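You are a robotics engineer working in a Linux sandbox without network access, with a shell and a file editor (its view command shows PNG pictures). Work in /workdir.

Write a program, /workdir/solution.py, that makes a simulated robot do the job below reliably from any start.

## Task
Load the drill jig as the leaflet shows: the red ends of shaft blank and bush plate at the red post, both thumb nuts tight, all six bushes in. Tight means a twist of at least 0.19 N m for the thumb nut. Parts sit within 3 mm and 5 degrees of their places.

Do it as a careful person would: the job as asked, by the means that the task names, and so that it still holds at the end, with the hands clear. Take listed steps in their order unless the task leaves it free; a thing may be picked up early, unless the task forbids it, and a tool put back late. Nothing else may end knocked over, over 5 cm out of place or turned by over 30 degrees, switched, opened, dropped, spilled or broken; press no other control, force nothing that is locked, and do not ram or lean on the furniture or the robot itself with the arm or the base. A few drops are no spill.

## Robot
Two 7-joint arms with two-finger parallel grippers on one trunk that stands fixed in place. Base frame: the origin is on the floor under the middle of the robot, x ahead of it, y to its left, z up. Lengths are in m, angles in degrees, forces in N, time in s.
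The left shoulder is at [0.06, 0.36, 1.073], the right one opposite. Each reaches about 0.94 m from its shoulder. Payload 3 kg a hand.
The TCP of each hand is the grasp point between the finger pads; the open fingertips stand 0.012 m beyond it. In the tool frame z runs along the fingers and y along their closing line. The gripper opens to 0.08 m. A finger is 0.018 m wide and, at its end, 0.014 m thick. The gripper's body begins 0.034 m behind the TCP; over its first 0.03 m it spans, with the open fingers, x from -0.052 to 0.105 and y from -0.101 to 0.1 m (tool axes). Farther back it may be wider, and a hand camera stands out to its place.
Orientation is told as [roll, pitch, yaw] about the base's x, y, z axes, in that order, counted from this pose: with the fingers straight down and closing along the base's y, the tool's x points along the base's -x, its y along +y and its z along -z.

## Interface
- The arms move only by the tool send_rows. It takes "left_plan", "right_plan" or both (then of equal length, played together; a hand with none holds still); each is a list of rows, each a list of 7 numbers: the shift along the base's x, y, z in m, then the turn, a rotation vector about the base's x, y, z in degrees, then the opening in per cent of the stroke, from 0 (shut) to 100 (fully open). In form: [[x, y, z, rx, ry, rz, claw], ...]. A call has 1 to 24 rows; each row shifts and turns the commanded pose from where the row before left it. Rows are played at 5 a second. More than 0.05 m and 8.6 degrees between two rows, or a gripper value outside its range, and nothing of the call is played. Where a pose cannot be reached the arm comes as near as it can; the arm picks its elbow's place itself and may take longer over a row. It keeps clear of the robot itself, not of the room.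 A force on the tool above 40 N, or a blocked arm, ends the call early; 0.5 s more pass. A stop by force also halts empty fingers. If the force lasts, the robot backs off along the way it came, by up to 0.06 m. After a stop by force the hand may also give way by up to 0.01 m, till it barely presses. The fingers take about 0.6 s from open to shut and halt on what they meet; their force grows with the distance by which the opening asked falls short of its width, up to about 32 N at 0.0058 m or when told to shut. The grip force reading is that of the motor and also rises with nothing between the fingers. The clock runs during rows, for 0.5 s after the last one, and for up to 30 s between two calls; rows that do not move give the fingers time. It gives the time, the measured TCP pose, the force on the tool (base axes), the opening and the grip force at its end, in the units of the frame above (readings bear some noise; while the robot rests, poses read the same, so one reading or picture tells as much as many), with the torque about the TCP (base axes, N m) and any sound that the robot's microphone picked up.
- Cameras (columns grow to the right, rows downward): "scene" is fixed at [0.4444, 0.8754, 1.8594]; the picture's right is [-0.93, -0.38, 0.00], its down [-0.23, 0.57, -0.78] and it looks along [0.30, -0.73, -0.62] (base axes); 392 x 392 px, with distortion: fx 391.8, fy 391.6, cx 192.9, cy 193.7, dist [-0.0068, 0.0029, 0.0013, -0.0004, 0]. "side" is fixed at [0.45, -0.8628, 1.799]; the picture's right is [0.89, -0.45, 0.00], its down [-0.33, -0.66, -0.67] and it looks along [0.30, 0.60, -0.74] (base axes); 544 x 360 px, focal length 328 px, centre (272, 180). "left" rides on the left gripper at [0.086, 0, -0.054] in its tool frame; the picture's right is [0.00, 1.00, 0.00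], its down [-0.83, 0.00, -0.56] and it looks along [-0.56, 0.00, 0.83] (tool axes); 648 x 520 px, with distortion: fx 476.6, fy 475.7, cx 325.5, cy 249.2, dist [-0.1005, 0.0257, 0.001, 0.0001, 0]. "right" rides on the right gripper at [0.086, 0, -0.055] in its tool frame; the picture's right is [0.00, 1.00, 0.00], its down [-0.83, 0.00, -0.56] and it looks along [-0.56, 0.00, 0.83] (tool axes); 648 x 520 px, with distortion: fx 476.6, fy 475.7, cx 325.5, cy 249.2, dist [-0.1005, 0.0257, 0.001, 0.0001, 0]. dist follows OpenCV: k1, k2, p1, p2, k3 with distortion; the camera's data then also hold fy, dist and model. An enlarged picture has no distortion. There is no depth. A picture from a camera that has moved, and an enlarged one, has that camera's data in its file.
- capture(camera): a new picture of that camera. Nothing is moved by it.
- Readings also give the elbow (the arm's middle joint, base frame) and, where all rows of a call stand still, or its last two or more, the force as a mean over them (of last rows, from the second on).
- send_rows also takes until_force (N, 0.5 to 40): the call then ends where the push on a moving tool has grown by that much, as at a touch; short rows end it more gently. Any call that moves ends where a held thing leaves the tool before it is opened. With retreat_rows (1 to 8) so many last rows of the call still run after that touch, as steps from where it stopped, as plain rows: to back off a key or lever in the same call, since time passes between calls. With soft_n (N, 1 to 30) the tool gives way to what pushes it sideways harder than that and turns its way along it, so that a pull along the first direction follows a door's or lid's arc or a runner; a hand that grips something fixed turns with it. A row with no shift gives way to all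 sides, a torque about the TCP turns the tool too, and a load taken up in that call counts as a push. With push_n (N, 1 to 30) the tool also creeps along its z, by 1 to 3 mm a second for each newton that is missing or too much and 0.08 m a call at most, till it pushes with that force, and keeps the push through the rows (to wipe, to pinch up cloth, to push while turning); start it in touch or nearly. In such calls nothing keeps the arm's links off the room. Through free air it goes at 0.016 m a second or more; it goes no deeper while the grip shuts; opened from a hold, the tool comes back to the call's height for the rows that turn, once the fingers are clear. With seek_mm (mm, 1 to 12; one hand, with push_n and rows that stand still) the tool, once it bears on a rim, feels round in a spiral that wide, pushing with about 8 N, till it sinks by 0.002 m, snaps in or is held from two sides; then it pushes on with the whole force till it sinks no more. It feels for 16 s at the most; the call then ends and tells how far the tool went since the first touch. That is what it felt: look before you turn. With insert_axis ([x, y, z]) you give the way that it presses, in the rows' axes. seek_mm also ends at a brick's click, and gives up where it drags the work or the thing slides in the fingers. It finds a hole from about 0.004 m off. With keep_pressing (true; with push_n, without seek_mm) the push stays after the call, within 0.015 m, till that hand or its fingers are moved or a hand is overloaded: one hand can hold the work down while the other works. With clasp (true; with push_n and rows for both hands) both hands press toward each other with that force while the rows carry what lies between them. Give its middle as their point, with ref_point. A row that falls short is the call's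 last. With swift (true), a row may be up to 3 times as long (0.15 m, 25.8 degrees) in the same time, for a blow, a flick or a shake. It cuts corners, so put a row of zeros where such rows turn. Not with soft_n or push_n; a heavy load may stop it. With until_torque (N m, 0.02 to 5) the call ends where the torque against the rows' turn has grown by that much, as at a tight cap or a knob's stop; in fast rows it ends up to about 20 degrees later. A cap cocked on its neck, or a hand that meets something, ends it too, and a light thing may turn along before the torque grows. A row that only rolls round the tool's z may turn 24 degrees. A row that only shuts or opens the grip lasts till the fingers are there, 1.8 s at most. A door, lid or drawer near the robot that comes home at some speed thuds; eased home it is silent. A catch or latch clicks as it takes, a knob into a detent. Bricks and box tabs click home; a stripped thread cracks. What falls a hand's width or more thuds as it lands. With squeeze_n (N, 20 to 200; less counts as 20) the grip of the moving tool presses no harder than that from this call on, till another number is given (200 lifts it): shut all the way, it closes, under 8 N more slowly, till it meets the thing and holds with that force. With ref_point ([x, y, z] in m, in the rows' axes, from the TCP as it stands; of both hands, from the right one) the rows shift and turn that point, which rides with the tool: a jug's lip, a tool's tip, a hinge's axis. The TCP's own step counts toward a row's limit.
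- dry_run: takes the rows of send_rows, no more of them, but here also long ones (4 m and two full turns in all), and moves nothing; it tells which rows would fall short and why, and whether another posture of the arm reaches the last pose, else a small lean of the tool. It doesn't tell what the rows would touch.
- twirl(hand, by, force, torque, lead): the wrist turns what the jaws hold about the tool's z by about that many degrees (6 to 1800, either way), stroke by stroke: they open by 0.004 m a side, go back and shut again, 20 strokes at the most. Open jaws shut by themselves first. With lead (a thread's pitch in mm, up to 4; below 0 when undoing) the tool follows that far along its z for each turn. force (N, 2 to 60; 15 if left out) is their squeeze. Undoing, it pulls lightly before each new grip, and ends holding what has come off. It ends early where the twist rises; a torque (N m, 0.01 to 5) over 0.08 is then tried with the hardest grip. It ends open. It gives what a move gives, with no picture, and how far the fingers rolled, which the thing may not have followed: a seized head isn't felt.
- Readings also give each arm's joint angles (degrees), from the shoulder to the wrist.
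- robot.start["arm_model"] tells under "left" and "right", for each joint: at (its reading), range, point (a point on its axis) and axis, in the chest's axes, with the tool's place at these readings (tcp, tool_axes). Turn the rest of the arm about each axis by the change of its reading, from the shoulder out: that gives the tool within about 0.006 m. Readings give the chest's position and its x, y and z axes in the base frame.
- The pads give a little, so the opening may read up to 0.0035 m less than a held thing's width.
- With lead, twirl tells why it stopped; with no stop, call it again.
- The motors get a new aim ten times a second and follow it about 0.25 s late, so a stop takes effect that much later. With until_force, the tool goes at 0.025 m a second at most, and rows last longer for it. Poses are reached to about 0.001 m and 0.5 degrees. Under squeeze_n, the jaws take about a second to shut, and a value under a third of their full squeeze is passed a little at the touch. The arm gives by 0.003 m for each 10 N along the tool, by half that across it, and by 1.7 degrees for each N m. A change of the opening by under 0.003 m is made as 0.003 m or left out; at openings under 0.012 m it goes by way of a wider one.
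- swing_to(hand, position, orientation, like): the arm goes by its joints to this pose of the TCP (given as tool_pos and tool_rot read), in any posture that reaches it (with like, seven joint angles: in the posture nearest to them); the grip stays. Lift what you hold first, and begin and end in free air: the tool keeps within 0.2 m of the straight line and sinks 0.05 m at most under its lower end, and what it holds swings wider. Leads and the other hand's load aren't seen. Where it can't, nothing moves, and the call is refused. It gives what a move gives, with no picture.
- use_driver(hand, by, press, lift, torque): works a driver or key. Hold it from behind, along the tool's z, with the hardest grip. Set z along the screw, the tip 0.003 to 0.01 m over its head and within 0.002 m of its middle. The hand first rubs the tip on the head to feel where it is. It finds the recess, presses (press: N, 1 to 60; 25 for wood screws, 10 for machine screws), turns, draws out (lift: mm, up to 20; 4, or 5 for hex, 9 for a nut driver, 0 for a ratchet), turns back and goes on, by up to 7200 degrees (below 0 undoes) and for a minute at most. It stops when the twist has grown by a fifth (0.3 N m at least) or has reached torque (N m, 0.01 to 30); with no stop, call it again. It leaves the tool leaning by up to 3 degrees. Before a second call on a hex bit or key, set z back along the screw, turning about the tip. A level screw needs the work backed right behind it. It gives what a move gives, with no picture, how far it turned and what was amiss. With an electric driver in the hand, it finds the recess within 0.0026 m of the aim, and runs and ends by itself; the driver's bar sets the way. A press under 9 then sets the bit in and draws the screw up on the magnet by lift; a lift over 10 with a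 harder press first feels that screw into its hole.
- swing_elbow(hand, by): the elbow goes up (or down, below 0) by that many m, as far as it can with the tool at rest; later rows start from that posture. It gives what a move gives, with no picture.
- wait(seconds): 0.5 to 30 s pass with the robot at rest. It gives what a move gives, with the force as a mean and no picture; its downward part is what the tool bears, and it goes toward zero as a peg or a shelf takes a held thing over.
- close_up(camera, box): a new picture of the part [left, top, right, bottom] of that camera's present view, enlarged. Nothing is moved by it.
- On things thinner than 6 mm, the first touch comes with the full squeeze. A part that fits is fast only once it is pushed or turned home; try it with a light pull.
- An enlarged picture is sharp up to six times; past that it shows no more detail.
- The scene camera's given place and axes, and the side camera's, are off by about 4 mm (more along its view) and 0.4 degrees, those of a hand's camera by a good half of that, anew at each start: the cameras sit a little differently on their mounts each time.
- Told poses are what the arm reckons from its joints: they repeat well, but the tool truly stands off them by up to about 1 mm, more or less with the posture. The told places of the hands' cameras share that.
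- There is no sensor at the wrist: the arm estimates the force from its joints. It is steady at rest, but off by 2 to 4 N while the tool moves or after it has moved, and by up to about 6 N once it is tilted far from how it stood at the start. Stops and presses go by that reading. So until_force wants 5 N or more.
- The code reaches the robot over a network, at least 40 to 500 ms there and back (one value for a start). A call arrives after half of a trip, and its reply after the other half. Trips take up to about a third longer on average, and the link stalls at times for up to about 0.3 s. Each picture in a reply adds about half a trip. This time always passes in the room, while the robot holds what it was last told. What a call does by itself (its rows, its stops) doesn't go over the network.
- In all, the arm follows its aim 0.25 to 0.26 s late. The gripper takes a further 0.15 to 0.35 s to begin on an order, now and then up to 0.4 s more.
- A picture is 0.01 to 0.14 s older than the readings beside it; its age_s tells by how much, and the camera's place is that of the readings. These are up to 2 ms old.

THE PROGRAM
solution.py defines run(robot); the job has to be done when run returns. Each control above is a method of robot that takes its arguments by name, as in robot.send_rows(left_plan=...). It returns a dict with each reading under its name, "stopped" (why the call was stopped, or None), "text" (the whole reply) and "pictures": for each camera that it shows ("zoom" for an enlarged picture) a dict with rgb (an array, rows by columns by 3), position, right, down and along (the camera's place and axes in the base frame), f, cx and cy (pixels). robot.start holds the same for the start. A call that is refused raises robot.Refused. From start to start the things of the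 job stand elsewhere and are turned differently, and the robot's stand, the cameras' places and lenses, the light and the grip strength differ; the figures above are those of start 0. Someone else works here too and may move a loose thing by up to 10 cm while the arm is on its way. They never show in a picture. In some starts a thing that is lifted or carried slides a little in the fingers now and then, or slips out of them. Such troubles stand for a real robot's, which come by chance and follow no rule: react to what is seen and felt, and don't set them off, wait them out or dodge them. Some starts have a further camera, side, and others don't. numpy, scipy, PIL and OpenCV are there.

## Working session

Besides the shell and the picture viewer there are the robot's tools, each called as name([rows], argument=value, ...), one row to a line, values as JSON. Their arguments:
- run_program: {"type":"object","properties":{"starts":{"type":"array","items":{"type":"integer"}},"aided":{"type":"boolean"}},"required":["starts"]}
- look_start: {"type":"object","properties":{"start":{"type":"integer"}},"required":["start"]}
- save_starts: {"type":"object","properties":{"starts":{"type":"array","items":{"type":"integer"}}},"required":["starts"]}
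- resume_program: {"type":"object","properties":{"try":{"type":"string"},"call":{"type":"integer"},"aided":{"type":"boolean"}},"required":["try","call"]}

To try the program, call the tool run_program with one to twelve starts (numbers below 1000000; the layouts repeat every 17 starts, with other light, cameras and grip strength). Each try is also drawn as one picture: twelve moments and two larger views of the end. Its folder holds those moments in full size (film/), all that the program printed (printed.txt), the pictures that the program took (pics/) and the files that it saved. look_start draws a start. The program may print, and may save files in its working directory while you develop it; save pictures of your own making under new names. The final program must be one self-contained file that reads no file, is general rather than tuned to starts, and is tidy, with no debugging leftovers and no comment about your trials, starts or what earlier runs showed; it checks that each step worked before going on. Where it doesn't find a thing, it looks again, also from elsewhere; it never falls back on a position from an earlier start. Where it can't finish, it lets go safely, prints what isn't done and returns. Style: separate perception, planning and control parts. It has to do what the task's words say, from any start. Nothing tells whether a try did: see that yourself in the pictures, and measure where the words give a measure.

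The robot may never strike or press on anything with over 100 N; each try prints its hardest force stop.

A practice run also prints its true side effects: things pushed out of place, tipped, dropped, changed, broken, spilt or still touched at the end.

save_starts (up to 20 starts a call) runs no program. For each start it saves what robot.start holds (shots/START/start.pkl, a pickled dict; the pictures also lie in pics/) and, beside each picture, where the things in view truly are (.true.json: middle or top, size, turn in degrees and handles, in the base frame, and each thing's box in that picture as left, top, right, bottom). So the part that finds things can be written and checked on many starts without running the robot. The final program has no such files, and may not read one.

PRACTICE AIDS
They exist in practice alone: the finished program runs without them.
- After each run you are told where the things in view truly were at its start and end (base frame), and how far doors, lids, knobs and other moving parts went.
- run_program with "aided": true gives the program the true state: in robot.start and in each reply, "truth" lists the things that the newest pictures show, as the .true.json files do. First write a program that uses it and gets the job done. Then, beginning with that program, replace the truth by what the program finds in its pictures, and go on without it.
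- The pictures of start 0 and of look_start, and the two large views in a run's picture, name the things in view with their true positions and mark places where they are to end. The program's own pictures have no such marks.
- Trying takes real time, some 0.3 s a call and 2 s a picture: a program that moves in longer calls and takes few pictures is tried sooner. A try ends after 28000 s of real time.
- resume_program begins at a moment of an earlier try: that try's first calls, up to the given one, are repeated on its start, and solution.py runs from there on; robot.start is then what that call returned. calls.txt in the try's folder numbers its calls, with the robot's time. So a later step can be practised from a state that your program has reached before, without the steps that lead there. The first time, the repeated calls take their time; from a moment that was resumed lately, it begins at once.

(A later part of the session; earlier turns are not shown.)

run_program(starts=[69,70,71,73,74,75,76,77,78,79])

```text
start 69: the program ran to its end; ended at 1358 s after 464 calls; force stops 0; side effects: none; picture: runs/035_start69/film.png
truly, at the start (base frame, m): vee block middle [0.664, -0.514, 0.815], turned -128.0 degrees; vee block middle [0.766, -0.529, 0.815], turned -3.0 degrees; shaft blank middle [0.574, -0.28, 0.819], turned 90.0 degrees; bush plate middle [0.63, -0.269, 0.806], turned 92.0 degrees; drill bush middle [0.67, 0.003, 0.81], turned 127.0 degrees; drill bush middle [0.608, -0.04, 0.81], turned -65.0 degrees; drill bush middle [0.689, -0.107, 0.807], turned 98.0 degrees; drill bush middle [0.761, -0.094, 0.81], turned 46.0 degrees; drill bush middle [0.781, 0.014, 0.81], turned 13.0 degrees; drill bush middle [0.775, -0.041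, 0.81], turned -138.0 degrees; thumb nut middle [0.541, -0.022, 0.807], turned 35.0 degrees; thumb nut middle [0.54, -0.498, 0.807], turned 178.0 degrees; green plug middle [0.563, 0.071, 0.806], turned 180.0 degrees; red plug middle [0.594, 0.076, 0.806], turned 0.0 degrees; blue plug middle [0.621, 0.071, 0.806], turned 180.0 degrees; yellow plug middle [0.65, 0.076, 0.806], turned 180.0 degrees
truly, at the end (base frame, m): vee block middle [0.722, -0.334, 0.825], turned -90.0 degrees; vee block middle [0.722, -0.218, 0.825], turned 90.0 degrees; shaft blank middle [0.722, -0.28, 0.838], turned -90.0 degrees; bush plate middle [0.722, -0.28, 0.849], turned -90.0 degrees; drill bush middle [0.722, -0.231, 0.855], turned 127.0 degrees; drill bush middle [0.722, -0.313, 0.855], turned 39.0 degrees; drill bush middle [0.723, -0.205, 0.855], turned 11.0 degrees; drill bush middle [0.722, -0.352, 0.855], turned -21.0 degrees; drill bush middle [0.723, -0.286, 0.855], turned -57.0 degrees; drill bush middle [0.722, -0.259, 0.855], turned -55.0 degrees; thumb nut middle [0.722, -0.146, 0.862], turned 3.0 degrees; thumb nut middle [0.722, -0.414, 0.862], turned 146.0 degrees; idle roller middle [0.871, -0.46, 0.85], turned to 0.0 degrees (shut 0.0, open 360.0); power key of the roller stand middle [0.842, -0.46, 0.821], slid to -0.0 (shut 0.0, open 0.002); driven roller middle [0.898, -0.46, 0.85], turned to 0.0 degrees (shut 0.0, open 360.0); reject crate middle [0.92, -0.14, 0.837], turned -90.0 degrees
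truly, parts that move: idle roller turns from 0 (shut) to 360 (open) degrees: 0 at the start, 0 to 0 on the way, 0 at the end; power key of the roller stand slides from 0 (shut) to 2 (open) mm: -0 at the start, -0 to -0 on the way, -0 at the end; driven roller turns from 0 (shut) to 360 (open) degrees: 0 at the start, 0 to 0 on the way, 0 at the end; right bench drawer slides from 0 (shut) to 340 (open) mm: 0 at the start, 0 to 0 on the way, 0 at the end
The jig is loaded.

start 70: the program ran to its end; ended at 1158 s after 411 calls; force stops 0; side effects: none; picture: runs/035_start70/film.png
truly, at the start (base frame, m): vee block middle [0.63, -0.249, 0.815], turned -38.0 degrees; vee block middle [0.493, -0.458, 0.815], turned -156.0 degrees; shaft blank middle [0.424, -0.23, 0.819], turned 90.0 degrees; bush plate middle [0.491, -0.249, 0.806], turned -92.0 degrees; drill bush middle [0.484, 0.01, 0.815], turned -90.0 degrees; drill bush middle [0.52, 0.01, 0.815], turned -105.0 degrees; drill bush middle [0.569, 0.06, 0.81], turned 78.0 degrees; drill bush middle [0.609, -0.055, 0.81], turned -173.0 degrees; drill bush middle [0.609, 0.072, 0.81], turned -6.0 degrees; drill bush middle [0.608, 0.009, 0.81], turned -156.0 degrees; thumb nut middle [0.412, -0.013, 0.807], turned 71.0 degrees; thumb nut middle [0.4, -0.47, 0.807], turned -44.0 degrees; green plug middle [0.413, 0.121, 0.806], turned -180.0 degrees; red plug middle [0.444, 0.126, 0.806], turned 0.0 degrees; blue plug middle [0.471, 0.121, 0.806], turned -180.0 degrees; yellow plug middle [0.5, 0.126, 0.806], turned -180.0 degrees
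truly, at the end (base frame, m): vee block middle [0.572, -0.284, 0.825], turned -90.0 degrees; vee block middle [0.572, -0.168, 0.825], turned -90.0 degrees; shaft blank middle [0.572, -0.231, 0.838], turned -90.0 degrees; bush plate middle [0.572, -0.23, 0.849], turned -90.0 degrees; drill bush middle [0.572, -0.155, 0.855], turned 130.0 degrees; drill bush middle [0.572, -0.209, 0.855], turned -104.0 degrees; drill bush middle [0.572, -0.302, 0.855], turned 140.0 degrees; drill bush middle [0.572, -0.181, 0.855], turned -103.0 degrees; drill bush middle [0.572, -0.263, 0.855], turned -6.0 degrees; drill bush middle [0.572, -0.235, 0.855], turned -76.0 degrees; thumb nut middle [0.572, -0.364, 0.862], turned 42.0 degrees; thumb nut middle [0.572, -0.096, 0.862], turned -74.0 degrees; idle roller middle [0.722, -0.41, 0.85], turned to 0.0 degrees (shut 0.0, open 360.0); power key of the roller stand middle [0.692, -0.41, 0.821], slid to -0.0 (shut 0.0, open 0.002); driven roller middle [0.748, -0.41, 0.85], turned to 0.0 degrees (shut 0.0, open 360.0); reject crate middle [0.77, -0.09, 0.837], turned -90.0 degrees
truly, parts that move: idle roller turns from 0 (shut) to 360 (open) degrees: 0 at the start, 0 to 0 on the way, 0 at the end; power key of the roller stand slides from 0 (shut) to 2 (open) mm: -0 at the start, -0 to -0 on the way, -0 at the end; driven roller turns from 0 (shut) to 360 (open) degrees: 0 at the start, 0 to 0 on the way, 0 at the end; right bench drawer slides from 0 (shut) to 340 (open) mm: 0 at the start, 0 to 0 on the way, 0 at the end
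The jig is loaded.

start 71: the program ran to its end; ended at 2287 s after 813 calls; force stops 0; side effects: none; picture: runs/035_start71/film.png
truly, at the start (base frame, m): vee block middle [0.733, -0.268, 0.815], turned -25.0 degrees; vee block middle [0.586, -0.53, 0.815], turned 135.0 degrees; shaft blank middle [0.524, -0.28, 0.819], turned 90.0 degrees; bush plate middle [0.577, -0.278, 0.806], turned -88.0 degrees; drill bush middle [0.584, -0.04, 0.815], turned -90.0 degrees; drill bush middle [0.584, -0.076, 0.815], turned -90.0 degrees; drill bush middle [0.744, 0.006, 0.81], turned -125.0 degrees; drill bush middle [0.695, -0.034, 0.808], turned -93.0 degrees; drill bush middle [0.702, -0.106, 0.808], turned -8.0 degrees; drill bush middle [0.634, 0.03, 0.81], turned 32.0 degrees; thumb nut middle [0.51, 0.007, 0.807], turned 45.0 degrees; thumb nut middle [0.497, -0.482, 0.807], turned -141.0 degrees; red plug middle [0.544, 0.076, 0.806], turned 0.0 degrees; blue plug middle [0.571, 0.071, 0.806], turned 180.0 degrees; green plug middle [0.513, 0.071, 0.806], turned 180.0 degrees; yellow plug middle [0.6, 0.076, 0.806], turned 180.0 degrees
truly, at the end (base frame, m): vee block middle [0.672, -0.334, 0.825], turned -90.0 degrees; vee block middle [0.672, -0.218, 0.825], turned 90.0 degrees; shaft blank middle [0.672, -0.28, 0.838], turned -90.0 degrees; bush plate middle [0.592, -0.281, 0.806], turned -87.0 degrees; drill bush middle [0.584, -0.04, 0.815], turned -90.0 degrees; drill bush middle [0.584, -0.076, 0.815], turned -90.0 degrees; drill bush middle [0.744, 0.006, 0.81], turned -125.0 degrees; drill bush middle [0.665, -0.497, 0.807], turned 145.0 degrees; drill bush middle [0.532, -0.583, 0.808], turned -152.0 degrees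; drill bush middle [0.634, 0.03, 0.81], turned 32.0 degrees; thumb nut middle [0.51, 0.007, 0.807], turned 45.0 degrees; thumb nut middle [0.497, -0.482, 0.807], turned -141.0 degrees; idle roller middle [0.821, -0.46, 0.85], turned to 0.0 degrees (shut 0.0, open 360.0); power key of the roller stand middle [0.792, -0.46, 0.821], slid to -0.0 (shut 0.0, open 0.002); driven roller middle [0.848, -0.46, 0.85], turned to 0.0 degrees (shut 0.0, open 360.0); reject crate middle [0.87, -0.14, 0.837], turned -90.0 degrees
truly, parts that move: idle roller turns from 0 (shut) to 360 (open) degrees: 0 at the start, 0 to 0 on the way, 0 at the end; power key of the roller stand slides from 0 (shut) to 2 (open) mm: -0 at the start, -0 to -0 on the way, -0 at the end; driven roller turns from 0 (shut) to 360 (open) degrees: 0 at the start, 0 to 0 on the way, 0 at the end; right bench drawer slides from 0 (shut) to 340 (open) mm: 0 at the start, 0 to 0 on the way, 0 at the end
Setback: the bush plate slipped out of the fingers.
Setback: the hand has no room at the bush plate.
Setback: the hand has no room at the bush plate.
Setback: the hand has no room at the bush plate.
Setback: the hand has no room at the bush plate.
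Setback: the hand has no room at the bush plate.
Setback: the hand has no room at the bush plate.
Setback: the hand has no room at the bush plate.
Setback: the hand has no room at the bush plate.
Stopped: no bush plate is to be seen.
Not done: 1 x bush plate not in place; 2 x thumb nut not in place; 6 x drill bush not in place.

start 73: the program ran to its end; ended at 1627 s after 599 calls; force stops 0; side effects: none; picture: runs/035_start73/film.png
truly, at the start (base frame, m): vee block middle [0.565, -0.524, 0.815], turned 77.0 degrees; vee block middle [0.492, -0.547, 0.815], turned 76.0 degrees; shaft blank middle [0.474, -0.28, 0.819], turned 90.0 degrees; bush plate middle [0.531, -0.3, 0.806], turned -92.0 degrees; drill bush middle [0.467, -0.043, 0.81], turned 22.0 degrees; drill bush middle [0.486, -0.003, 0.81], turned 150.0 degrees; drill bush middle [0.669, 0.04, 0.81], turned 143.0 degrees; drill bush middle [0.689, -0.072, 0.81], turned -145.0 degrees; drill bush middle [0.628, 0.022, 0.81], turned -51.0 degrees; drill bush middle [0.688, -0.211, 0.81], turned -61.0 degrees; thumb nut middle [0.489, -0.116, 0.807], turned 158.0 degrees; thumb nut middle [0.445, -0.493, 0.807], turned 20.0 degrees; green plug middle [0.463, 0.071, 0.806], turned -180.0 degrees; red plug middle [0.494, 0.076, 0.806], turned 0.0 degrees; blue plug middle [0.521, 0.071, 0.806], turned -180.0 degrees; yellow plug middle [0.55, 0.076, 0.806], turned -180.0 degrees
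truly, at the end (base frame, m): vee block middle [0.622, -0.334, 0.825], turned 90.0 degrees; vee block middle [0.622, -0.218, 0.825], turned 90.0 degrees; shaft blank middle [0.622, -0.28, 0.838], turned -90.0 degrees; bush plate middle [0.562, -0.292, 0.806], turned -93.0 degrees; drill bush middle [0.467, -0.043, 0.81], turned 22.0 degrees; drill bush middle [0.486, -0.003, 0.81], turned 150.0 degrees; drill bush middle [0.669, 0.04, 0.81], turned 143.0 degrees; drill bush middle [0.689, -0.072, 0.81], turned -145.0 degrees; drill bush middle [0.628, 0.022, 0.81], turned -51.0 degrees; drill bush middle [0.688, -0.211, 0.81], turned -61.0 degrees; thumb nut middle [0.489, -0.116, 0.807], turned 158.0 degrees; thumb nut middle [0.445, -0.493, 0.807], turned 20.0 degrees; idle roller middle [0.772, -0.46, 0.85], turned to 0.0 degrees (shut 0.0, open 360.0); power key of the roller stand middle [0.742, -0.46, 0.821], slid to -0.0 (shut 0.0, open 0.002); driven roller middle [0.798, -0.46, 0.85], turned to 0.0 degrees (shut 0.0, open 360.0); reject crate middle [0.82, -0.14, 0.837], turned -90.0 degrees
truly, parts that move: idle roller turns from 0 (shut) to 360 (open) degrees: 0 at the start, 0 to 0 on the way, 0 at the end; power key of the roller stand slides from 0 (shut) to 2 (open) mm: -0 at the start, -0 to -0 on the way, -0 at the end; driven roller turns from 0 (shut) to 360 (open) degrees: 0 at the start, 0 to 0 on the way, 0 at the end
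Setback: the vee block slipped out of the fingers.
Setback: the bush plate slipped out of the fingers.
Setback: the hand has no room at the bush plate.
Setback: the hand has no room at the bush plate.
Setback: the hand has no room at the bush plate.
Setback: the hand has no room at the bush plate.
Setback: the hand has no room at the bush plate.
Setback: the hand has no room at the bush plate.
Setback: the hand has no room at the bush plate.
Setback: the hand has no room at the bush plate.
Setback: the hand has no room at the bush plate.
Setback: the hand has no room at the bush plate.
Setback: the hand has no room at the bush plate.
Setback: the hand has no room at the bush plate.
Setback: the hand has no room at the bush plate.
Stopped: too many attempts at the bush plate have failed.
Not done: 1 x bush plate not in place; 2 x thumb nut not in place; 6 x drill bush not in place.

start 74: the program ran to its end; ended at 1281 s after 486 calls; force stops 2, the hardest at 40 N; side effects: none; picture: runs/035_start74/film.png
truly, at the start (base frame, m): vee block middle [0.648, -0.43, 0.815], turned -8.0 degrees; vee block middle [0.696, -0.302, 0.815], turned 169.0 degrees; shaft blank middle [0.474, -0.23, 0.819], turned 90.0 degrees; bush plate middle [0.545, -0.211, 0.806], turned -86.0 degrees; drill bush middle [0.466, -0.058, 0.81], turned -96.0 degrees; drill bush middle [0.534, -0.026, 0.815], turned -90.0 degrees; drill bush middle [0.611, -0.057, 0.81], turned -114.0 degrees; drill bush middle [0.551, 0.073, 0.81], turned 171.0 degrees; drill bush middle [0.674, -0.021, 0.81], turned 23.0 degrees; drill bush middle [0.59, 0.104, 0.81], turned -119.0 degrees; thumb nut middle [0.468, -0.008, 0.807], turned -88.0 degrees; thumb nut middle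 [0.522, -0.503, 0.807], turned -64.0 degrees; green plug middle [0.463, 0.121, 0.806], turned -180.0 degrees; red plug middle [0.494, 0.126, 0.806], turned 0.0 degrees; blue plug middle [0.521, 0.121, 0.806], turned -180.0 degrees; yellow plug middle [0.55, 0.126, 0.806], turned -180.0 degrees
truly, at the end (base frame, m): vee block middle [0.622, -0.284, 0.825], turned -90.0 degrees; vee block middle [0.622, -0.168, 0.825], turned 90.0 degrees; shaft blank middle [0.622, -0.23, 0.838], turned -90.0 degrees; bush plate middle [0.622, -0.23, 0.849], turned -90.0 degrees; drill bush middle [0.622, -0.303, 0.855], turned -96.0 degrees; drill bush middle [0.623, -0.155, 0.855], turned -90.0 degrees; drill bush middle [0.623, -0.209, 0.855], turned 156.0 degrees; drill bush middle [0.622, -0.183, 0.855], turned -169.0 degrees; drill bush middle [0.622, -0.236, 0.855], turned -77.0 degrees; drill bush middle [0.623, -0.264, 0.855], turned -59.0 degrees; thumb nut middle [0.622, -0.096, 0.862], turned -119.0 degrees; thumb nut middle [0.622, -0.364, 0.862], turned -103.0 degrees; idle roller middle [0.772, -0.41, 0.85], turned to 0.0 degrees (shut 0.0, open 360.0); driven roller middle [0.798, -0.41, 0.85], turned to 0.0 degrees (shut 0.0, open 360.0); reject crate middle [0.82, -0.09, 0.837], turned -90.0 degrees
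truly, parts that move: idle roller turns from 0 (shut) to 360 (open) degrees: 0 at the start, 0 to 0 on the way, 0 at the end; power key of the roller stand slides from 0 (shut) to 2 (open) mm: -0 at the start, -0 to -0 on the way, -0 at the end; driven roller turns from 0 (shut) to 360 (open) degrees: 0 at the start, 0 to 0 on the way, 0 at the end; right bench drawer slides from 0 (shut) to 340 (open) mm: 0 at the start, 0 to 0 on the way, 0 at the end
Setback: the thumb nut is no longer there.
The jig is loaded.

start 75: the program ran to its end; ended at 1199 s after 461 calls; force stops 0; side effects: none; picture: runs/035_start75/film.png
truly, at the start (base frame, m): vee block middle [0.724, -0.485, 0.815], turned -48.0 degrees; vee block middle [0.573, -0.493, 0.815], turned 161.0 degrees; shaft blank middle [0.524, -0.23, 0.819], turned 90.0 degrees; bush plate middle [0.583, -0.208, 0.806], turned -102.0 degrees; drill bush middle [0.65, -0.062, 0.81], turned 0.0 degrees; drill bush middle [0.513, 0.024, 0.81], turned -6.0 degrees; drill bush middle [0.734, -0.054, 0.81], turned -77.0 degrees; drill bush middle [0.649, 0.114, 0.81], turned -38.0 degrees; drill bush middle [0.732, -0.008, 0.81], turned 23.0 degrees; drill bush middle [0.715, 0.056, 0.81], turned -47.0 degrees; thumb nut middle [0.512, -0.025, 0.807], turned -93.0 degrees; thumb nut middle [0.521, -0.405, 0.807], turned 98.0 degrees; green plug middle [0.513, 0.121, 0.806], turned -180.0 degrees; red plug middle [0.544, 0.126, 0.806], turned 0.0 degrees; blue plug middle [0.571, 0.121, 0.806], turned -180.0 degrees; yellow plug middle [0.6, 0.126, 0.806], turned -180.0 degrees
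truly, at the end (base frame, m): vee block middle [0.672, -0.284, 0.825], turned -90.0 degrees; vee block middle [0.672, -0.168, 0.825], turned 90.0 degrees; shaft blank middle [0.672, -0.229, 0.838], turned -90.0 degrees; bush plate middle [0.672, -0.23, 0.849], turned -90.0 degrees; drill bush middle [0.673, -0.264, 0.855], turned -110.0 degrees; drill bush middle [0.673, -0.209, 0.855], turned -6.0 degrees; drill bush middle [0.672, -0.182, 0.855], turned -167.0 degrees; drill bush middle [0.672, -0.236, 0.855], turned -178.0 degrees; drill bush middle [0.673, -0.303, 0.855], turned 123.0 degrees; drill bush middle [0.673, -0.155, 0.855], turned -47.0 degrees; thumb nut middle [0.672, -0.096, 0.862], turned -118.0 degrees; thumb nut middle [0.672, -0.364, 0.862], turned 66.0 degrees; idle roller middle [0.822, -0.41, 0.85], turned to 0.0 degrees (shut 0.0, open 360.0); power key of the roller stand middle [0.792, -0.41, 0.821], slid to -0.0 (shut 0.0, open 0.002); driven roller middle [0.848, -0.41, 0.85], turned to 0.0 degrees (shut 0.0, open 360.0); reject crate middle [0.87, -0.09, 0.837], turned -90.0 degrees
truly, parts that move: idle roller turns from 0 (shut) to 360 (open) degrees: 0 at the start, 0 to 0 on the way, 0 at the end; power key of the roller stand slides from 0 (shut) to 2 (open) mm: -0 at the start, -0 to -0 on the way, -0 at the end; driven roller turns from 0 (shut) to 360 (open) degrees: 0 at the start, 0 to 0 on the way, 0 at the end; right bench drawer slides from 0 (shut) to 340 (open) mm: 0 at the start, 0 to 0 on the way, 0 at the end
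Setback: the vee block is no longer there.
The jig is loaded.

start 76: the program ran to its end; ended at 2751 s after 794 calls; force stops 0; side effects: none; picture: runs/035_start76/film.png
truly, at the start (base frame, m): vee block middle [0.487, -0.525, 0.815], turned -9.0 degrees; vee block middle [0.633, -0.508, 0.815], turned 151.0 degrees; shaft blank middle [0.474, -0.28, 0.819], turned 90.0 degrees; bush plate middle [0.547, -0.263, 0.806], turned -90.0 degrees; drill bush middle [0.543, -0.009, 0.81], turned 25.0 degrees; drill bush middle [0.686, -0.058, 0.81], turned -26.0 degrees; drill bush middle [0.632, -0.108, 0.81], turned 8.0 degrees; drill bush middle [0.597, -0.111, 0.81], turned 140.0 degrees; drill bush middle [0.643, -0.024, 0.81], turned 168.0 degrees; drill bush middle [0.669, -0.097, 0.81], turned -38.0 degrees; thumb nut middle [0.474, -0.022, 0.807], turned 136.0 degrees; thumb nut middle [0.492, -0.463, 0.807], turned -87.0 degrees; blue plug middle [0.521, 0.071, 0.806], turned 180.0 degrees; yellow plug middle [0.55, 0.076, 0.806], turned 180.0 degrees; red plug middle [0.494, 0.076, 0.806], turned 0.0 degrees; power key of the roller stand middle [0.742, -0.46, 0.821], slid to -0.0 (shut 0.0, open 0.002)
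truly, at the end (base frame, m): vee block middle [0.622, -0.334, 0.825], turned 90.0 degrees; vee block middle [0.622, -0.218, 0.825], turned 90.0 degrees; shaft blank middle [0.622, -0.279, 0.838], turned -90.0 degrees; bush plate middle [0.622, -0.28, 0.849], turned -90.0 degrees; drill bush middle [0.623, -0.205, 0.855], turned -65.0 degrees; drill bush middle [0.623, -0.232, 0.855], turned -116.0 degrees; drill bush middle [0.622, -0.313, 0.855], turned 148.0 degrees; drill bush middle [0.622, -0.352, 0.855], turned 130.0 degrees; drill bush middle [0.623, -0.259, 0.855], turned -131.0 degrees; drill bush middle [0.623, -0.286, 0.855], turned 54.0 degrees; thumb nut middle [0.622, -0.146, 0.862], turned 110.0 degrees; thumb nut middle [0.622, -0.414, 0.862], turned -110.0 degrees; idle roller middle [0.771, -0.46, 0.85], turned to 0.0 degrees (shut 0.0, open 360.0); power key of the roller stand middle [0.742, -0.46, 0.821], slid to -0.0 (shut 0.0, open 0.002); driven roller middle [0.798, -0.46, 0.85], turned to 0.0 degrees (shut 0.0, open 360.0); reject crate middle [0.82, -0.14, 0.837], turned -90.0 degrees
truly, parts that move: power key of the roller stand slides from 0 (shut) to 2 (open) mm: -0 at the start, -0 to -0 on the way, -0 at the end; idle roller turns from 0 (shut) to 360 (open) degrees: 0 at the start, 0 to 0 on the way, 0 at the end; driven roller turns from 0 (shut) to 360 (open) degrees: 0 at the start, 0 to 0 on the way, 0 at the end; right bench drawer slides from 0 (shut) to 340 (open) mm: 0 at the start, 0 to 0 on the way, 0 at the end
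Setback: the vee block slipped out of the fingers.
The jig is loaded.

start 77: the program ran to its end; ended at 1304 s after 493 calls; force stops 0; side effects: none; picture: runs/035_start77/film.png
truly, at the start (base frame, m): vee block middle [0.434, -0.458, 0.815], turned -174.0 degrees; vee block middle [0.495, -0.473, 0.815], turned -172.0 degrees; shaft blank middle [0.424, -0.28, 0.819], turned 90.0 degrees; bush plate middle [0.498, -0.267, 0.806], turned -87.0 degrees; drill bush middle [0.463, 0.02, 0.81], turned -153.0 degrees; drill bush middle [0.484, -0.076, 0.815], turned -90.0 degrees; drill bush middle [0.647, -0.081, 0.81], turned -69.0 degrees; drill bush middle [0.612, 0.023, 0.81], turned -45.0 degrees; drill bush middle [0.418, -0.058, 0.81], turned 150.0 degrees; drill bush middle [0.634, -0.028, 0.81], turned 66.0 degrees; thumb nut middle [0.414, -0.011, 0.807], turned -49.0 degrees; thumb nut middle [0.387, -0.445, 0.807], turned -3.0 degrees; green plug middle [0.413, 0.071, 0.806], turned -180.0 degrees; red plug middle [0.444, 0.076, 0.806], turned 0.0 degrees; blue plug middle [0.471, 0.071, 0.806], turned -180.0 degrees; yellow plug middle [0.5, 0.076, 0.806], turned -180.0 degrees
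truly, at the end (base frame, m): vee block middle [0.572, -0.218, 0.825], turned -90.0 degrees; vee block middle [0.572, -0.334, 0.825], turned -90.0 degrees; shaft blank middle [0.572, -0.279, 0.838], turned -90.0 degrees; bush plate middle [0.572, -0.28, 0.849], turned -90.0 degrees; drill bush middle [0.572, -0.259, 0.855], turned 137.0 degrees; drill bush middle [0.572, -0.205, 0.855], turned -90.0 degrees; drill bush middle [0.572, -0.232, 0.855], turned -158.0 degrees; drill bush middle [0.572, -0.352, 0.855], turned -85.0 degrees; drill bush middle [0.572, -0.313, 0.855], turned -144.0 degrees; drill bush middle [0.572, -0.285, 0.855], turned -24.0 degrees; thumb nut middle [0.572, -0.146, 0.862], turned -77.0 degrees; thumb nut middle [0.572, -0.414, 0.862], turned -25.0 degrees; idle roller middle [0.722, -0.46, 0.85], turned to 0.0 degrees (shut 0.0, open 360.0); power key of the roller stand middle [0.692, -0.46, 0.821], slid to -0.0 (shut 0.0, open 0.002); driven roller middle [0.748, -0.46, 0.85], turned to 0.0 degrees (shut 0.0, open 360.0); reject crate middle [0.77, -0.14, 0.837], turned -90.0 degrees
truly, parts that move: idle roller turns from 0 (shut) to 360 (open) degrees: 0 at the start, 0 to 0 on the way, 0 at the end; power key of the roller stand slides from 0 (shut) to 2 (open) mm: -0 at the start, -0 to -0 on the way, -0 at the end; driven roller turns from 0 (shut) to 360 (open) degrees: 0 at the start, 0 to 0 on the way, 0 at the end; right bench drawer slides from 0 (shut) to 340 (open) mm: 0 at the start, 0 to 0 on the way, 0 at the end
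Setback: the drill bush slipped out of the fingers.
The jig is loaded.

start 78: the program ran to its end; ended at 1192 s after 452 calls; force stops 1, the hardest at 40 N; side effects: none; picture: runs/035_start78/film.png
truly, at the start (base frame, m): vee block middle [0.481, -0.473, 0.815], turned -8.0 degrees; vee block middle [0.637, -0.429, 0.815], turned -3.0 degrees; shaft blank middle [0.424, -0.23, 0.819], turned 90.0 degrees; bush plate middle [0.487, -0.227, 0.806], turned -91.0 degrees; drill bush middle [0.436, 0.049, 0.81], turned 108.0 degrees; drill bush middle [0.482, 0.068, 0.81], turned -106.0 degrees; drill bush middle [0.547, 0.089, 0.81], turned -8.0 degrees; drill bush middle [0.605, 0.015, 0.81], turned -177.0 degrees; drill bush middle [0.641, -0.175, 0.81], turned 10.0 degrees; drill bush middle [0.606, 0.063, 0.81], turned -110.0 degrees; thumb nut middle [0.423, -0.041, 0.807], turned -33.0 degrees; thumb nut middle [0.451, -0.41, 0.807], turned -7.0 degrees; green plug middle [0.413, 0.121, 0.806], turned -180.0 degrees; red plug middle [0.444, 0.126, 0.806], turned 0.0 degrees; blue plug middle [0.471, 0.121, 0.806], turned -180.0 degrees; yellow plug middle [0.5, 0.126, 0.806], turned -180.0 degrees
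truly, at the end (base frame, m): vee block middle [0.572, -0.168, 0.825], turned -90.0 degrees; vee block middle [0.572, -0.284, 0.825], turned 90.0 degrees; shaft blank middle [0.572, -0.23, 0.838], turned -90.0 degrees; bush plate middle [0.572, -0.23, 0.849], turned -90.0 degrees; drill bush middle [0.573, -0.301, 0.855], turned 78.0 degrees; drill bush middle [0.573, -0.209, 0.855], turned -86.0 degrees; drill bush middle [0.573, -0.236, 0.855], turned -9.0 degrees; drill bush middle [0.572, -0.182, 0.855], turned -107.0 degrees; drill bush middle [0.573, -0.155, 0.855], turned 131.0 degrees; drill bush middle [0.572, -0.263, 0.855], turned -111.0 degrees; thumb nut middle [0.572, -0.096, 0.862], turned -70.0 degrees; thumb nut middle [0.572, -0.364, 0.862], turned -40.0 degrees; idle roller middle [0.722, -0.41, 0.85], turned to 0.0 degrees (shut 0.0, open 360.0); driven roller middle [0.748, -0.41, 0.85], turned to 0.0 degrees (shut 0.0, open 360.0); reject crate middle [0.77, -0.09, 0.837], turned -90.0 degrees
truly, parts that move: power key of the roller stand slides from 0 (shut) to 2 (open) mm: -0 at the start, -0 to -0 on the way, -0 at the end; idle roller turns from 0 (shut) to 360 (open) degrees: 0 at the start, 0 to 0 on the way, 0 at the end; driven roller turns from 0 (shut) to 360 (open) degrees: 0 at the start, 0 to 0 on the way, 0 at the end; right bench drawer slides from 0 (shut) to 340 (open) mm: 0 at the start, 0 to 0 on the way, 0 at the end
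The jig is loaded.

start 79: the program ran to its end; ended at 1233 s after 461 calls; force stops 0; side effects: none; picture: runs/035_start79/film.png
truly, at the start (base frame, m): vee block middle [0.522, -0.506, 0.815], turned 17.0 degrees; vee block middle [0.708, -0.437, 0.815], turned 48.0 degrees; shaft blank middle [0.524, -0.23, 0.819], turned 90.0 degrees; bush plate middle [0.587, -0.216, 0.806], turned -84.0 degrees; drill bush middle [0.505, -0.018, 0.81], turned 175.0 degrees; drill bush middle [0.722, 0.024, 0.81], turned -25.0 degrees; drill bush middle [0.744, 0.095, 0.81], turned -123.0 degrees; drill bush middle [0.62, -0.026, 0.815], turned -90.0 degrees; drill bush middle [0.65, 0.076, 0.81], turned 135.0 degrees; drill bush middle [0.661, -0.059, 0.81], turned 25.0 degrees; thumb nut middle [0.515, 0.03, 0.807], turned 19.0 degrees; thumb nut middle [0.643, -0.493, 0.807], turned 36.0 degrees; red plug middle [0.544, 0.126, 0.806], turned 0.0 degrees; blue plug middle [0.571, 0.121, 0.806], turned -180.0 degrees; green plug middle [0.513, 0.121, 0.806], turned -180.0 degrees; yellow plug middle [0.6, 0.126, 0.806], turned -180.0 degrees
truly, at the end (base frame, m): vee block middle [0.672, -0.168, 0.825], turned 90.0 degrees; vee block middle [0.672, -0.284, 0.825], turned 90.0 degrees; shaft blank middle [0.672, -0.23, 0.838], turned -90.0 degrees; bush plate middle [0.672, -0.23, 0.849], turned -90.0 degrees; drill bush middle [0.672, -0.263, 0.855], turned 113.0 degrees; drill bush middle [0.672, -0.236, 0.855], turned 74.0 degrees; drill bush middle [0.672, -0.182, 0.855], turned -23.0 degrees; drill bush middle [0.672, -0.156, 0.855], turned -90.0 degrees; drill bush middle [0.672, -0.209, 0.855], turned 134.0 degrees; drill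 bush middle [0.672, -0.302, 0.855], turned -75.0 degrees; thumb nut middle [0.672, -0.096, 0.862], turned 1.0 degrees; thumb nut middle [0.672, -0.364, 0.862], turned 3.0 degrees; idle roller middle [0.822, -0.41, 0.85], turned to 0.0 degrees (shut 0.0, open 360.0); power key of the roller stand middle [0.792, -0.41, 0.821], slid to -0.0 (shut 0.0, open 0.002); driven roller middle [0.848, -0.41, 0.85], turned to 0.0 degrees (shut 0.0, open 360.0); reject crate middle [0.87, -0.09, 0.837], turned -90.0 degrees
truly, parts that move: idle roller turns from 0 (shut) to 360 (open) degrees: 0 at the start, 0 to 0 on the way, 0 at the end; power key of the roller stand slides from 0 (shut) to 2 (open) mm: -0 at the start, -0 to -0 on the way, -0 at the end; driven roller turns from 0 (shut) to 360 (open) degrees: 0 at the start, 0 to 0 on the way, 0 at the end
Setback: the thumb nut is no longer there.
The jig is loaded.
```

```bash
cd /workdir; for d in runs/035_start*; do echo $d $(stat -c %y $d/printed.txt | cut -c12-19) $(stat -c %y $d/calls.txt | cut -c12-19) $(ls $d/pics | wc -l) first $(stat -c %y $d/pics/$(ls $d/pics | head -1) | cut -c12-19); done; nproc; uptime; ps aux --sort=-%cpu | head -5; grep oom_kill /sys/fs/cgroup/memory.events
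```

```text
runs/035_start69 05:48:09 00:00:00 198 first 00:00:00
runs/035_start70 05:44:28 00:00:00 178 first 00:00:00
runs/035_start71 08:13:33 00:00:00 682 first 00:00:00
runs/035_start73 07:19:07 00:00:00 512 first 00:00:00
runs/035_start74 05:44:34 00:00:00 222 first 00:00:00
runs/035_start75 05:43:46 00:00:00 214 first 00:00:00
runs/035_start76 06:17:42 00:00:00 488 first 00:00:00
runs/035_start77 05:46:44 00:00:00 240 first 00:00:00
runs/035_start78 05:41:19 00:00:00 178 first 00:00:00
runs/035_start79 05:45:45 00:00:00 218 first 00:00:00
2
 08:14:36 up 18:50,  0 users,  load average: 0.31, 0.78, 0.92
USER       PID %CPU %MEM    VSZ   RSS TTY      STAT START   TIME COMMAND
root         1  0.3  0.3  67200 14332 ?        S<Ll Dec24   4:25 /process_api --firecracker-init --addr 0.0.0.0:2024 --max-ws-buffer-size 32768 --block-local-connections --log-vsock-port 5002 --control-vsock-port 5001 --listen-vsock-port 2024 --tcp-readiness-only --auth-required
root     10711  0.3  0.0      0     0 ?        I    03:45   1:01 [kdamond.0]
root        43  0.0  0.0      0     0 ?        SN   Dec24   0:18 [khugepaged]grep: /sys/fs/cgroup/memory.events: No such file or directory
```

View /workdir/runs/035_start73/film.png

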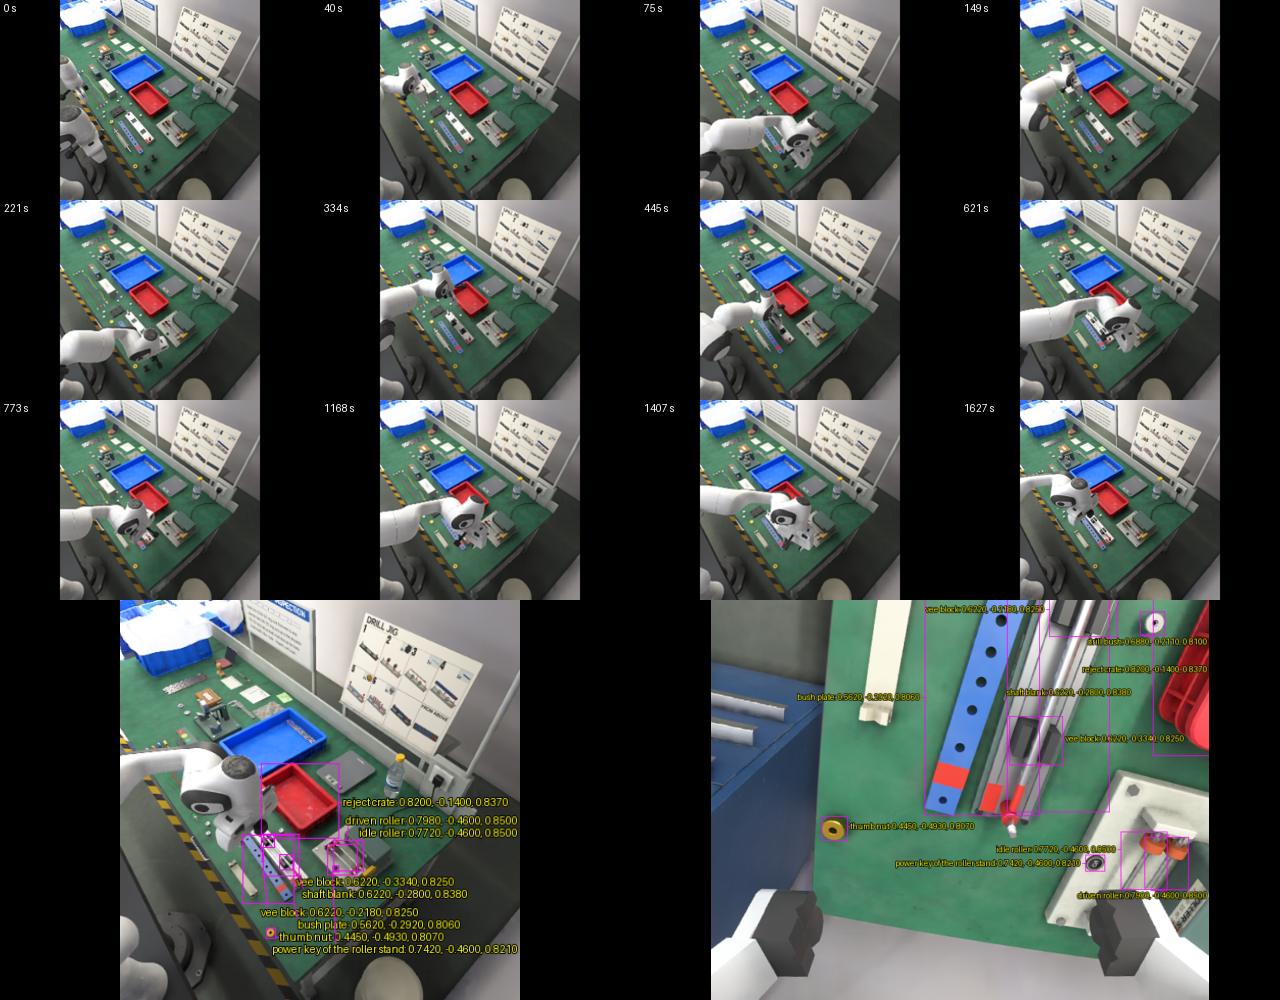

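```bash
cd /workdir && sed -n '/def holds/,$p' src/50_plan.py
```

```text
    def holds(self, pose, grip, room, lift=0.0, spun=True):
        """The best spins of a pose at which the hand has room for this grip: cost, spun pose and tool pose."""
        key = pose, grip, room, lift
        if key not in self.known_holds:
            self.known_holds[key] = list(self.find_holds(pose, grip, room, lift, spun))
        return self.known_holds[key]

    def find_holds(self, pose, grip, room, lift, spun):
        rots = pose.rot @ (self.spins if spun else self.spins[:1])
        ups = rots[:, 2] @ grip.tool.rot
        most_roll = 0.08 if grip.firm and len(self.spins) > 2 else 0.62
        rots = rots[(abs(ups[:, 1]) < most_roll) & (ups[:, 2] < -0.55)]
        if len(rots):
            tools = Pose(pose.pos + rots @ grip.tool.pos + lift * Z, rots @ grip.tool.rot)
            bounds = self.costs_of(tools, grip.gaps(room), ROUGH_STRIDE)
            best = [index for index in np.argsort(bounds)[:8] if bounds[index] < math.inf]
            for index, cost in zip(best, self.costs_of(tools[best], grip.gaps(room)) if best else ()):
                if cost < math.inf:
                    yield cost, Pose(pose.pos, rots[index]), tools[index]

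    def transfer(self, source, goals, grips, below, avoid=()):
        """The cheapest way from source to one of the goals that costs less than below, or None.

        A goal is a cost, a pose, how far over it the thing is let go, and the seat that it is.
        avoid lists tool poses that have failed before.
        """
        best, least = None, min((goal[0] for goal in goals), default=math.inf)
        for grip in grips:
            picks = [(grip.cost + more + cost + 10 * sum(are_alike(tool, other) for other in avoid), pose, tool, room)
                     for room, more in ROOMS_TO_PICK if grip.cost + more + least < below
                     for cost, pose, tool in self.holds(source, grip, room, spun=grip.firm)]
            picks = sorted(picks, key=lambda pick: pick[0])[:12]
            for goal_cost, pose, short, seat in goals:
                if not picks or picks[0][0] + goal_cost >= below:
                    continue
                for pick, place in product(picks, self.holds(pose, grip, ROOM_TO_LET_GO, short)):
                    twist = abs(wrap(heading(pick[2].axis(1)) - heading(place[2].axis(1))))
                    cost = pick[0] + place[0] + goal_cost + twist / 360
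                    if cost < below:
                        below, best = cost, Transfer(grip, pick[1], place[1], seat, pick[3], short, cost)
        return best

    def best_pinch(self, angles, draws):
        """The roomiest pinch with the tool at this yaw, tilt and roll: its cost, a lower bound of that, and itself."""
        stack = pinches(self.thing, hand_rot(*angles), draws)
        gaps = stack.gaps(ROOMS_TO_PICK[-1][0])
        bounds = stack.cost + self.costs_of(stack.tool, gaps, ROUGH_STRIDE)
        few = np.argsort(bounds)[:4 if bounds.min() < WORST_COST else 1]
        costs = stack.cost[few] + self.costs_of(stack.tool[few], gaps[:, few])
        index = few[costs.argmin()]
        tool = self.thing.pose.inverse() @ stack.tool[index]
        return costs.min(), bounds.min(), Grip(tool, stack.width[index], stack.cost[index], stack.sweep[index], False)

    @cached_property
    def roomy_pinches(self):
        """Pinches that have room, found by drawing many at random and then more round the best."""
        draws, found = np.random.default_rng(self.bench.surveys), []
        shares = draws.uniform(-1, 1, (2000, 3))
        tries = shares * abs(shares) ** [0, 0.5, 1] * [180, 42, 28]
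        for scatter in (6, 3, 0):
            found += [(*self.best_pinch(angles, draws), angles) for angles in tries]
            found.sort(key=lambda pinch: pinch[:2])
            tries = [angles + draws.normal(0, scatter, 3) for *_, angles in found[:40] for _ in range(15)]
        return by_cost(grip for cost, _, grip, _ in found[:300] if cost < WORST_COST)

    def free_spots(self, count=2):
        """Places on the bench, in easy reach, that have the most room round them."""
        bench, spots = self.bench, []
        room = ndimage.distance_transform_edt((self.tops[..., -1] < bench.z + 3 * MM) & bench.area) * CELL
        away = np.linalg.norm(bench.grid.places - self.thing.middle[:2], axis=2)
        stretch = np.linalg.norm(bench.grid.places - self.reach.shoulder[:2], axis=2)
        merit = np.minimum(room, 0.06) - 0.04 * away - 0.15 * np.maximum(stretch - 0.58, 0)
        while len(spots) < count:
            place = bench.grid.places[np.unravel_index(merit.argmax(), merit.shape)]
            merit[np.linalg.norm(bench.grid.places - place, axis=2) < 0.06] = -1
            spots.append(np.array([*place, bench.z]))
        return spots

    def stopovers(self, step, goals, rests):
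        """Goals on the bench from which the thing can go on to the goals, or can be turned further upright.

        A thing on its side is easiest to raise if its top points toward the robot.
        """
        found = []
        for spot, rest in product(self.free_spots(), rests):
            for pose in resting_poses(step.kind, rest, spot):
                onward = pose.rot[2, 2] > -0.1 and self.transfer(pose, goals, step.grips, EASY_COST)
                gain = pose.rot[2, 2] - self.thing.pose.rot[2, 2]
                if onward:
                    found.append((onward.cost, pose, 0.0, None))
                elif gain > -0.1 and not self.thing.upright:
                    away = pose.axis(2)[:2] @ unit((spot - self.reach.shoulder)[:2])
                    found.append((EASY_COST * (1 if gain > 0.3 else 2) + 4 * (1 + away), pose, 0.0, None))
        return sorted(found, key=lambda goal: goal[0])

    def goals_at(self, step, seats):
        return [(0.3 * rank + (short - step.shorts[0]) / MM, self.bench.jig.pose @ seat, short, seat)
                for rank, seat in enumerate(seats) for short in step.shorts]

    def way_in(self, step, seats, avoid=()):
        """The thing's way straight to one of the seats, or None."""
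        return self.transfer(self.thing.pose, self.goals_at(step, seats), step.grips, WORST_COST, avoid)

    def way_out(self, step, seats, below=WORST_COST, avoid=()):
        """A small thing's way to a better place to start from, or None."""
        kind, source, best = step.kind, self.thing.pose, None
        goals = self.goals_at(step, seats)[:6]
        rests = sorted(kind.ways_to_let_go, key=lambda rest: abs(rest[0][2, 2] - source.rot[2, 2]))
        tries = [(rests[:1], False), (rests[:1], True)]
        if not self.thing.upright:
            tries.append((rests[1:], False))
        for ways, with_pinches in tries:
            grips = self.roomy_pinches if with_pinches else GRIPS[kind]
            best = self.transfer(source, self.stopovers(step, goals, ways), grips, below, avoid) or best
            below = best.cost if best else below
            if below < EASY_COST - DETOUR_COST:
                break
        return best

    def next_move(self, step, seats, avoid=()):
        """The thing's way to one of the seats or, where that is too awkward, by way of a free spot."""
        direct = self.way_in(step, seats, avoid)
        if step.kind not in SMALL_KINDS or cost_of(direct) < EASY_COST:
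            return direct
        return self.way_out(step, seats, cost_of(direct) - DETOUR_COST * bool(direct), avoid) or direct

    def early_move(self, step):
        """A way out that the thing should take now, as the loaded jig would hem it in; or None."""
        done, later = STEPS[:STEPS.index(step)], copy.copy(self.bench)
        later.things = [thing for thing in later.things if all(thing.kind is not other.kind for other in done)]
        later.things += [Thing(other.kind, later.jig.pose @ seat) for other in done for seat in other.seats]
        cost = cost_of(Planner(later, self.reach, self.thing).next_move(step, step.seats))
        return self.way_out(step, step.seats, cost - DETOUR_COST) if cost > EASY_COST else None

    def touches(self, tool, gap):
        skin = np.vstack([finger_skin(gap), HAND_BODY])
        return self.reach.cost(tool) == math.inf or self.headroom(tool(skin))[-1] < -2 * MM

    def place_for(self, load):
        """Where to put down a load that can't go in: on a free spot, or else where it came from."""
        source, kind = load.transfer.source, self.thing.kind
        places = []
        if kind in SMALL_KINDS:
            lowest = source(kind.skin)[:, 2].min()
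            for spot, yaw in product(self.free_spots(), range(0, 360, 30)):
                pose = Pose(spot + (source.pos[2] - lowest) * Z, turn(Z, yaw) @ source.rot)
                tool = (pose @ load.hold.inverse()).shifted(2 * MM * Z)
                places.append((self.costs_of(tool[None], [load.transfer.grip.gap(ROOM_TO_LET_GO)])[0], pose))
        return min(places + [(WORST_COST, source)], key=lambda place: place[0])[1]

    def safe_height(self, tools, skin):
        """The least height of the tool at which a skin clears everything at all of these poses."""
        return max(tool.pos[2] - self.headroom(tool(skin))[0] for tool in tools) + TRAVEL_HEADROOM

    def is_in_free_air(self, tool, skin):
        return tool.pos[2] >= self.safe_height([tool], skin) and self.wrist_is_clear(tool)


def between_pads(hold, grip, kind):
    """A thing's pose in the tool's axes once the pads have centred it and turned it to lie flat on them."""
    if not grip.firm:
        return hold.shifted(-hold(kind.middle) * Y)
    touch = grip.tool(8 * MM * Z)
    rot = shortest_turn(hold.rot @ grip.tool.axis(1), Y) @ hold.rot
    return Pose(hold(touch) * [1, 0, 1] - rot @ touch, rot)


def are_alike(a, b):
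    return norm(a.pos - b.pos) < 8 * MM and angle_apart(a, b) < 25
```

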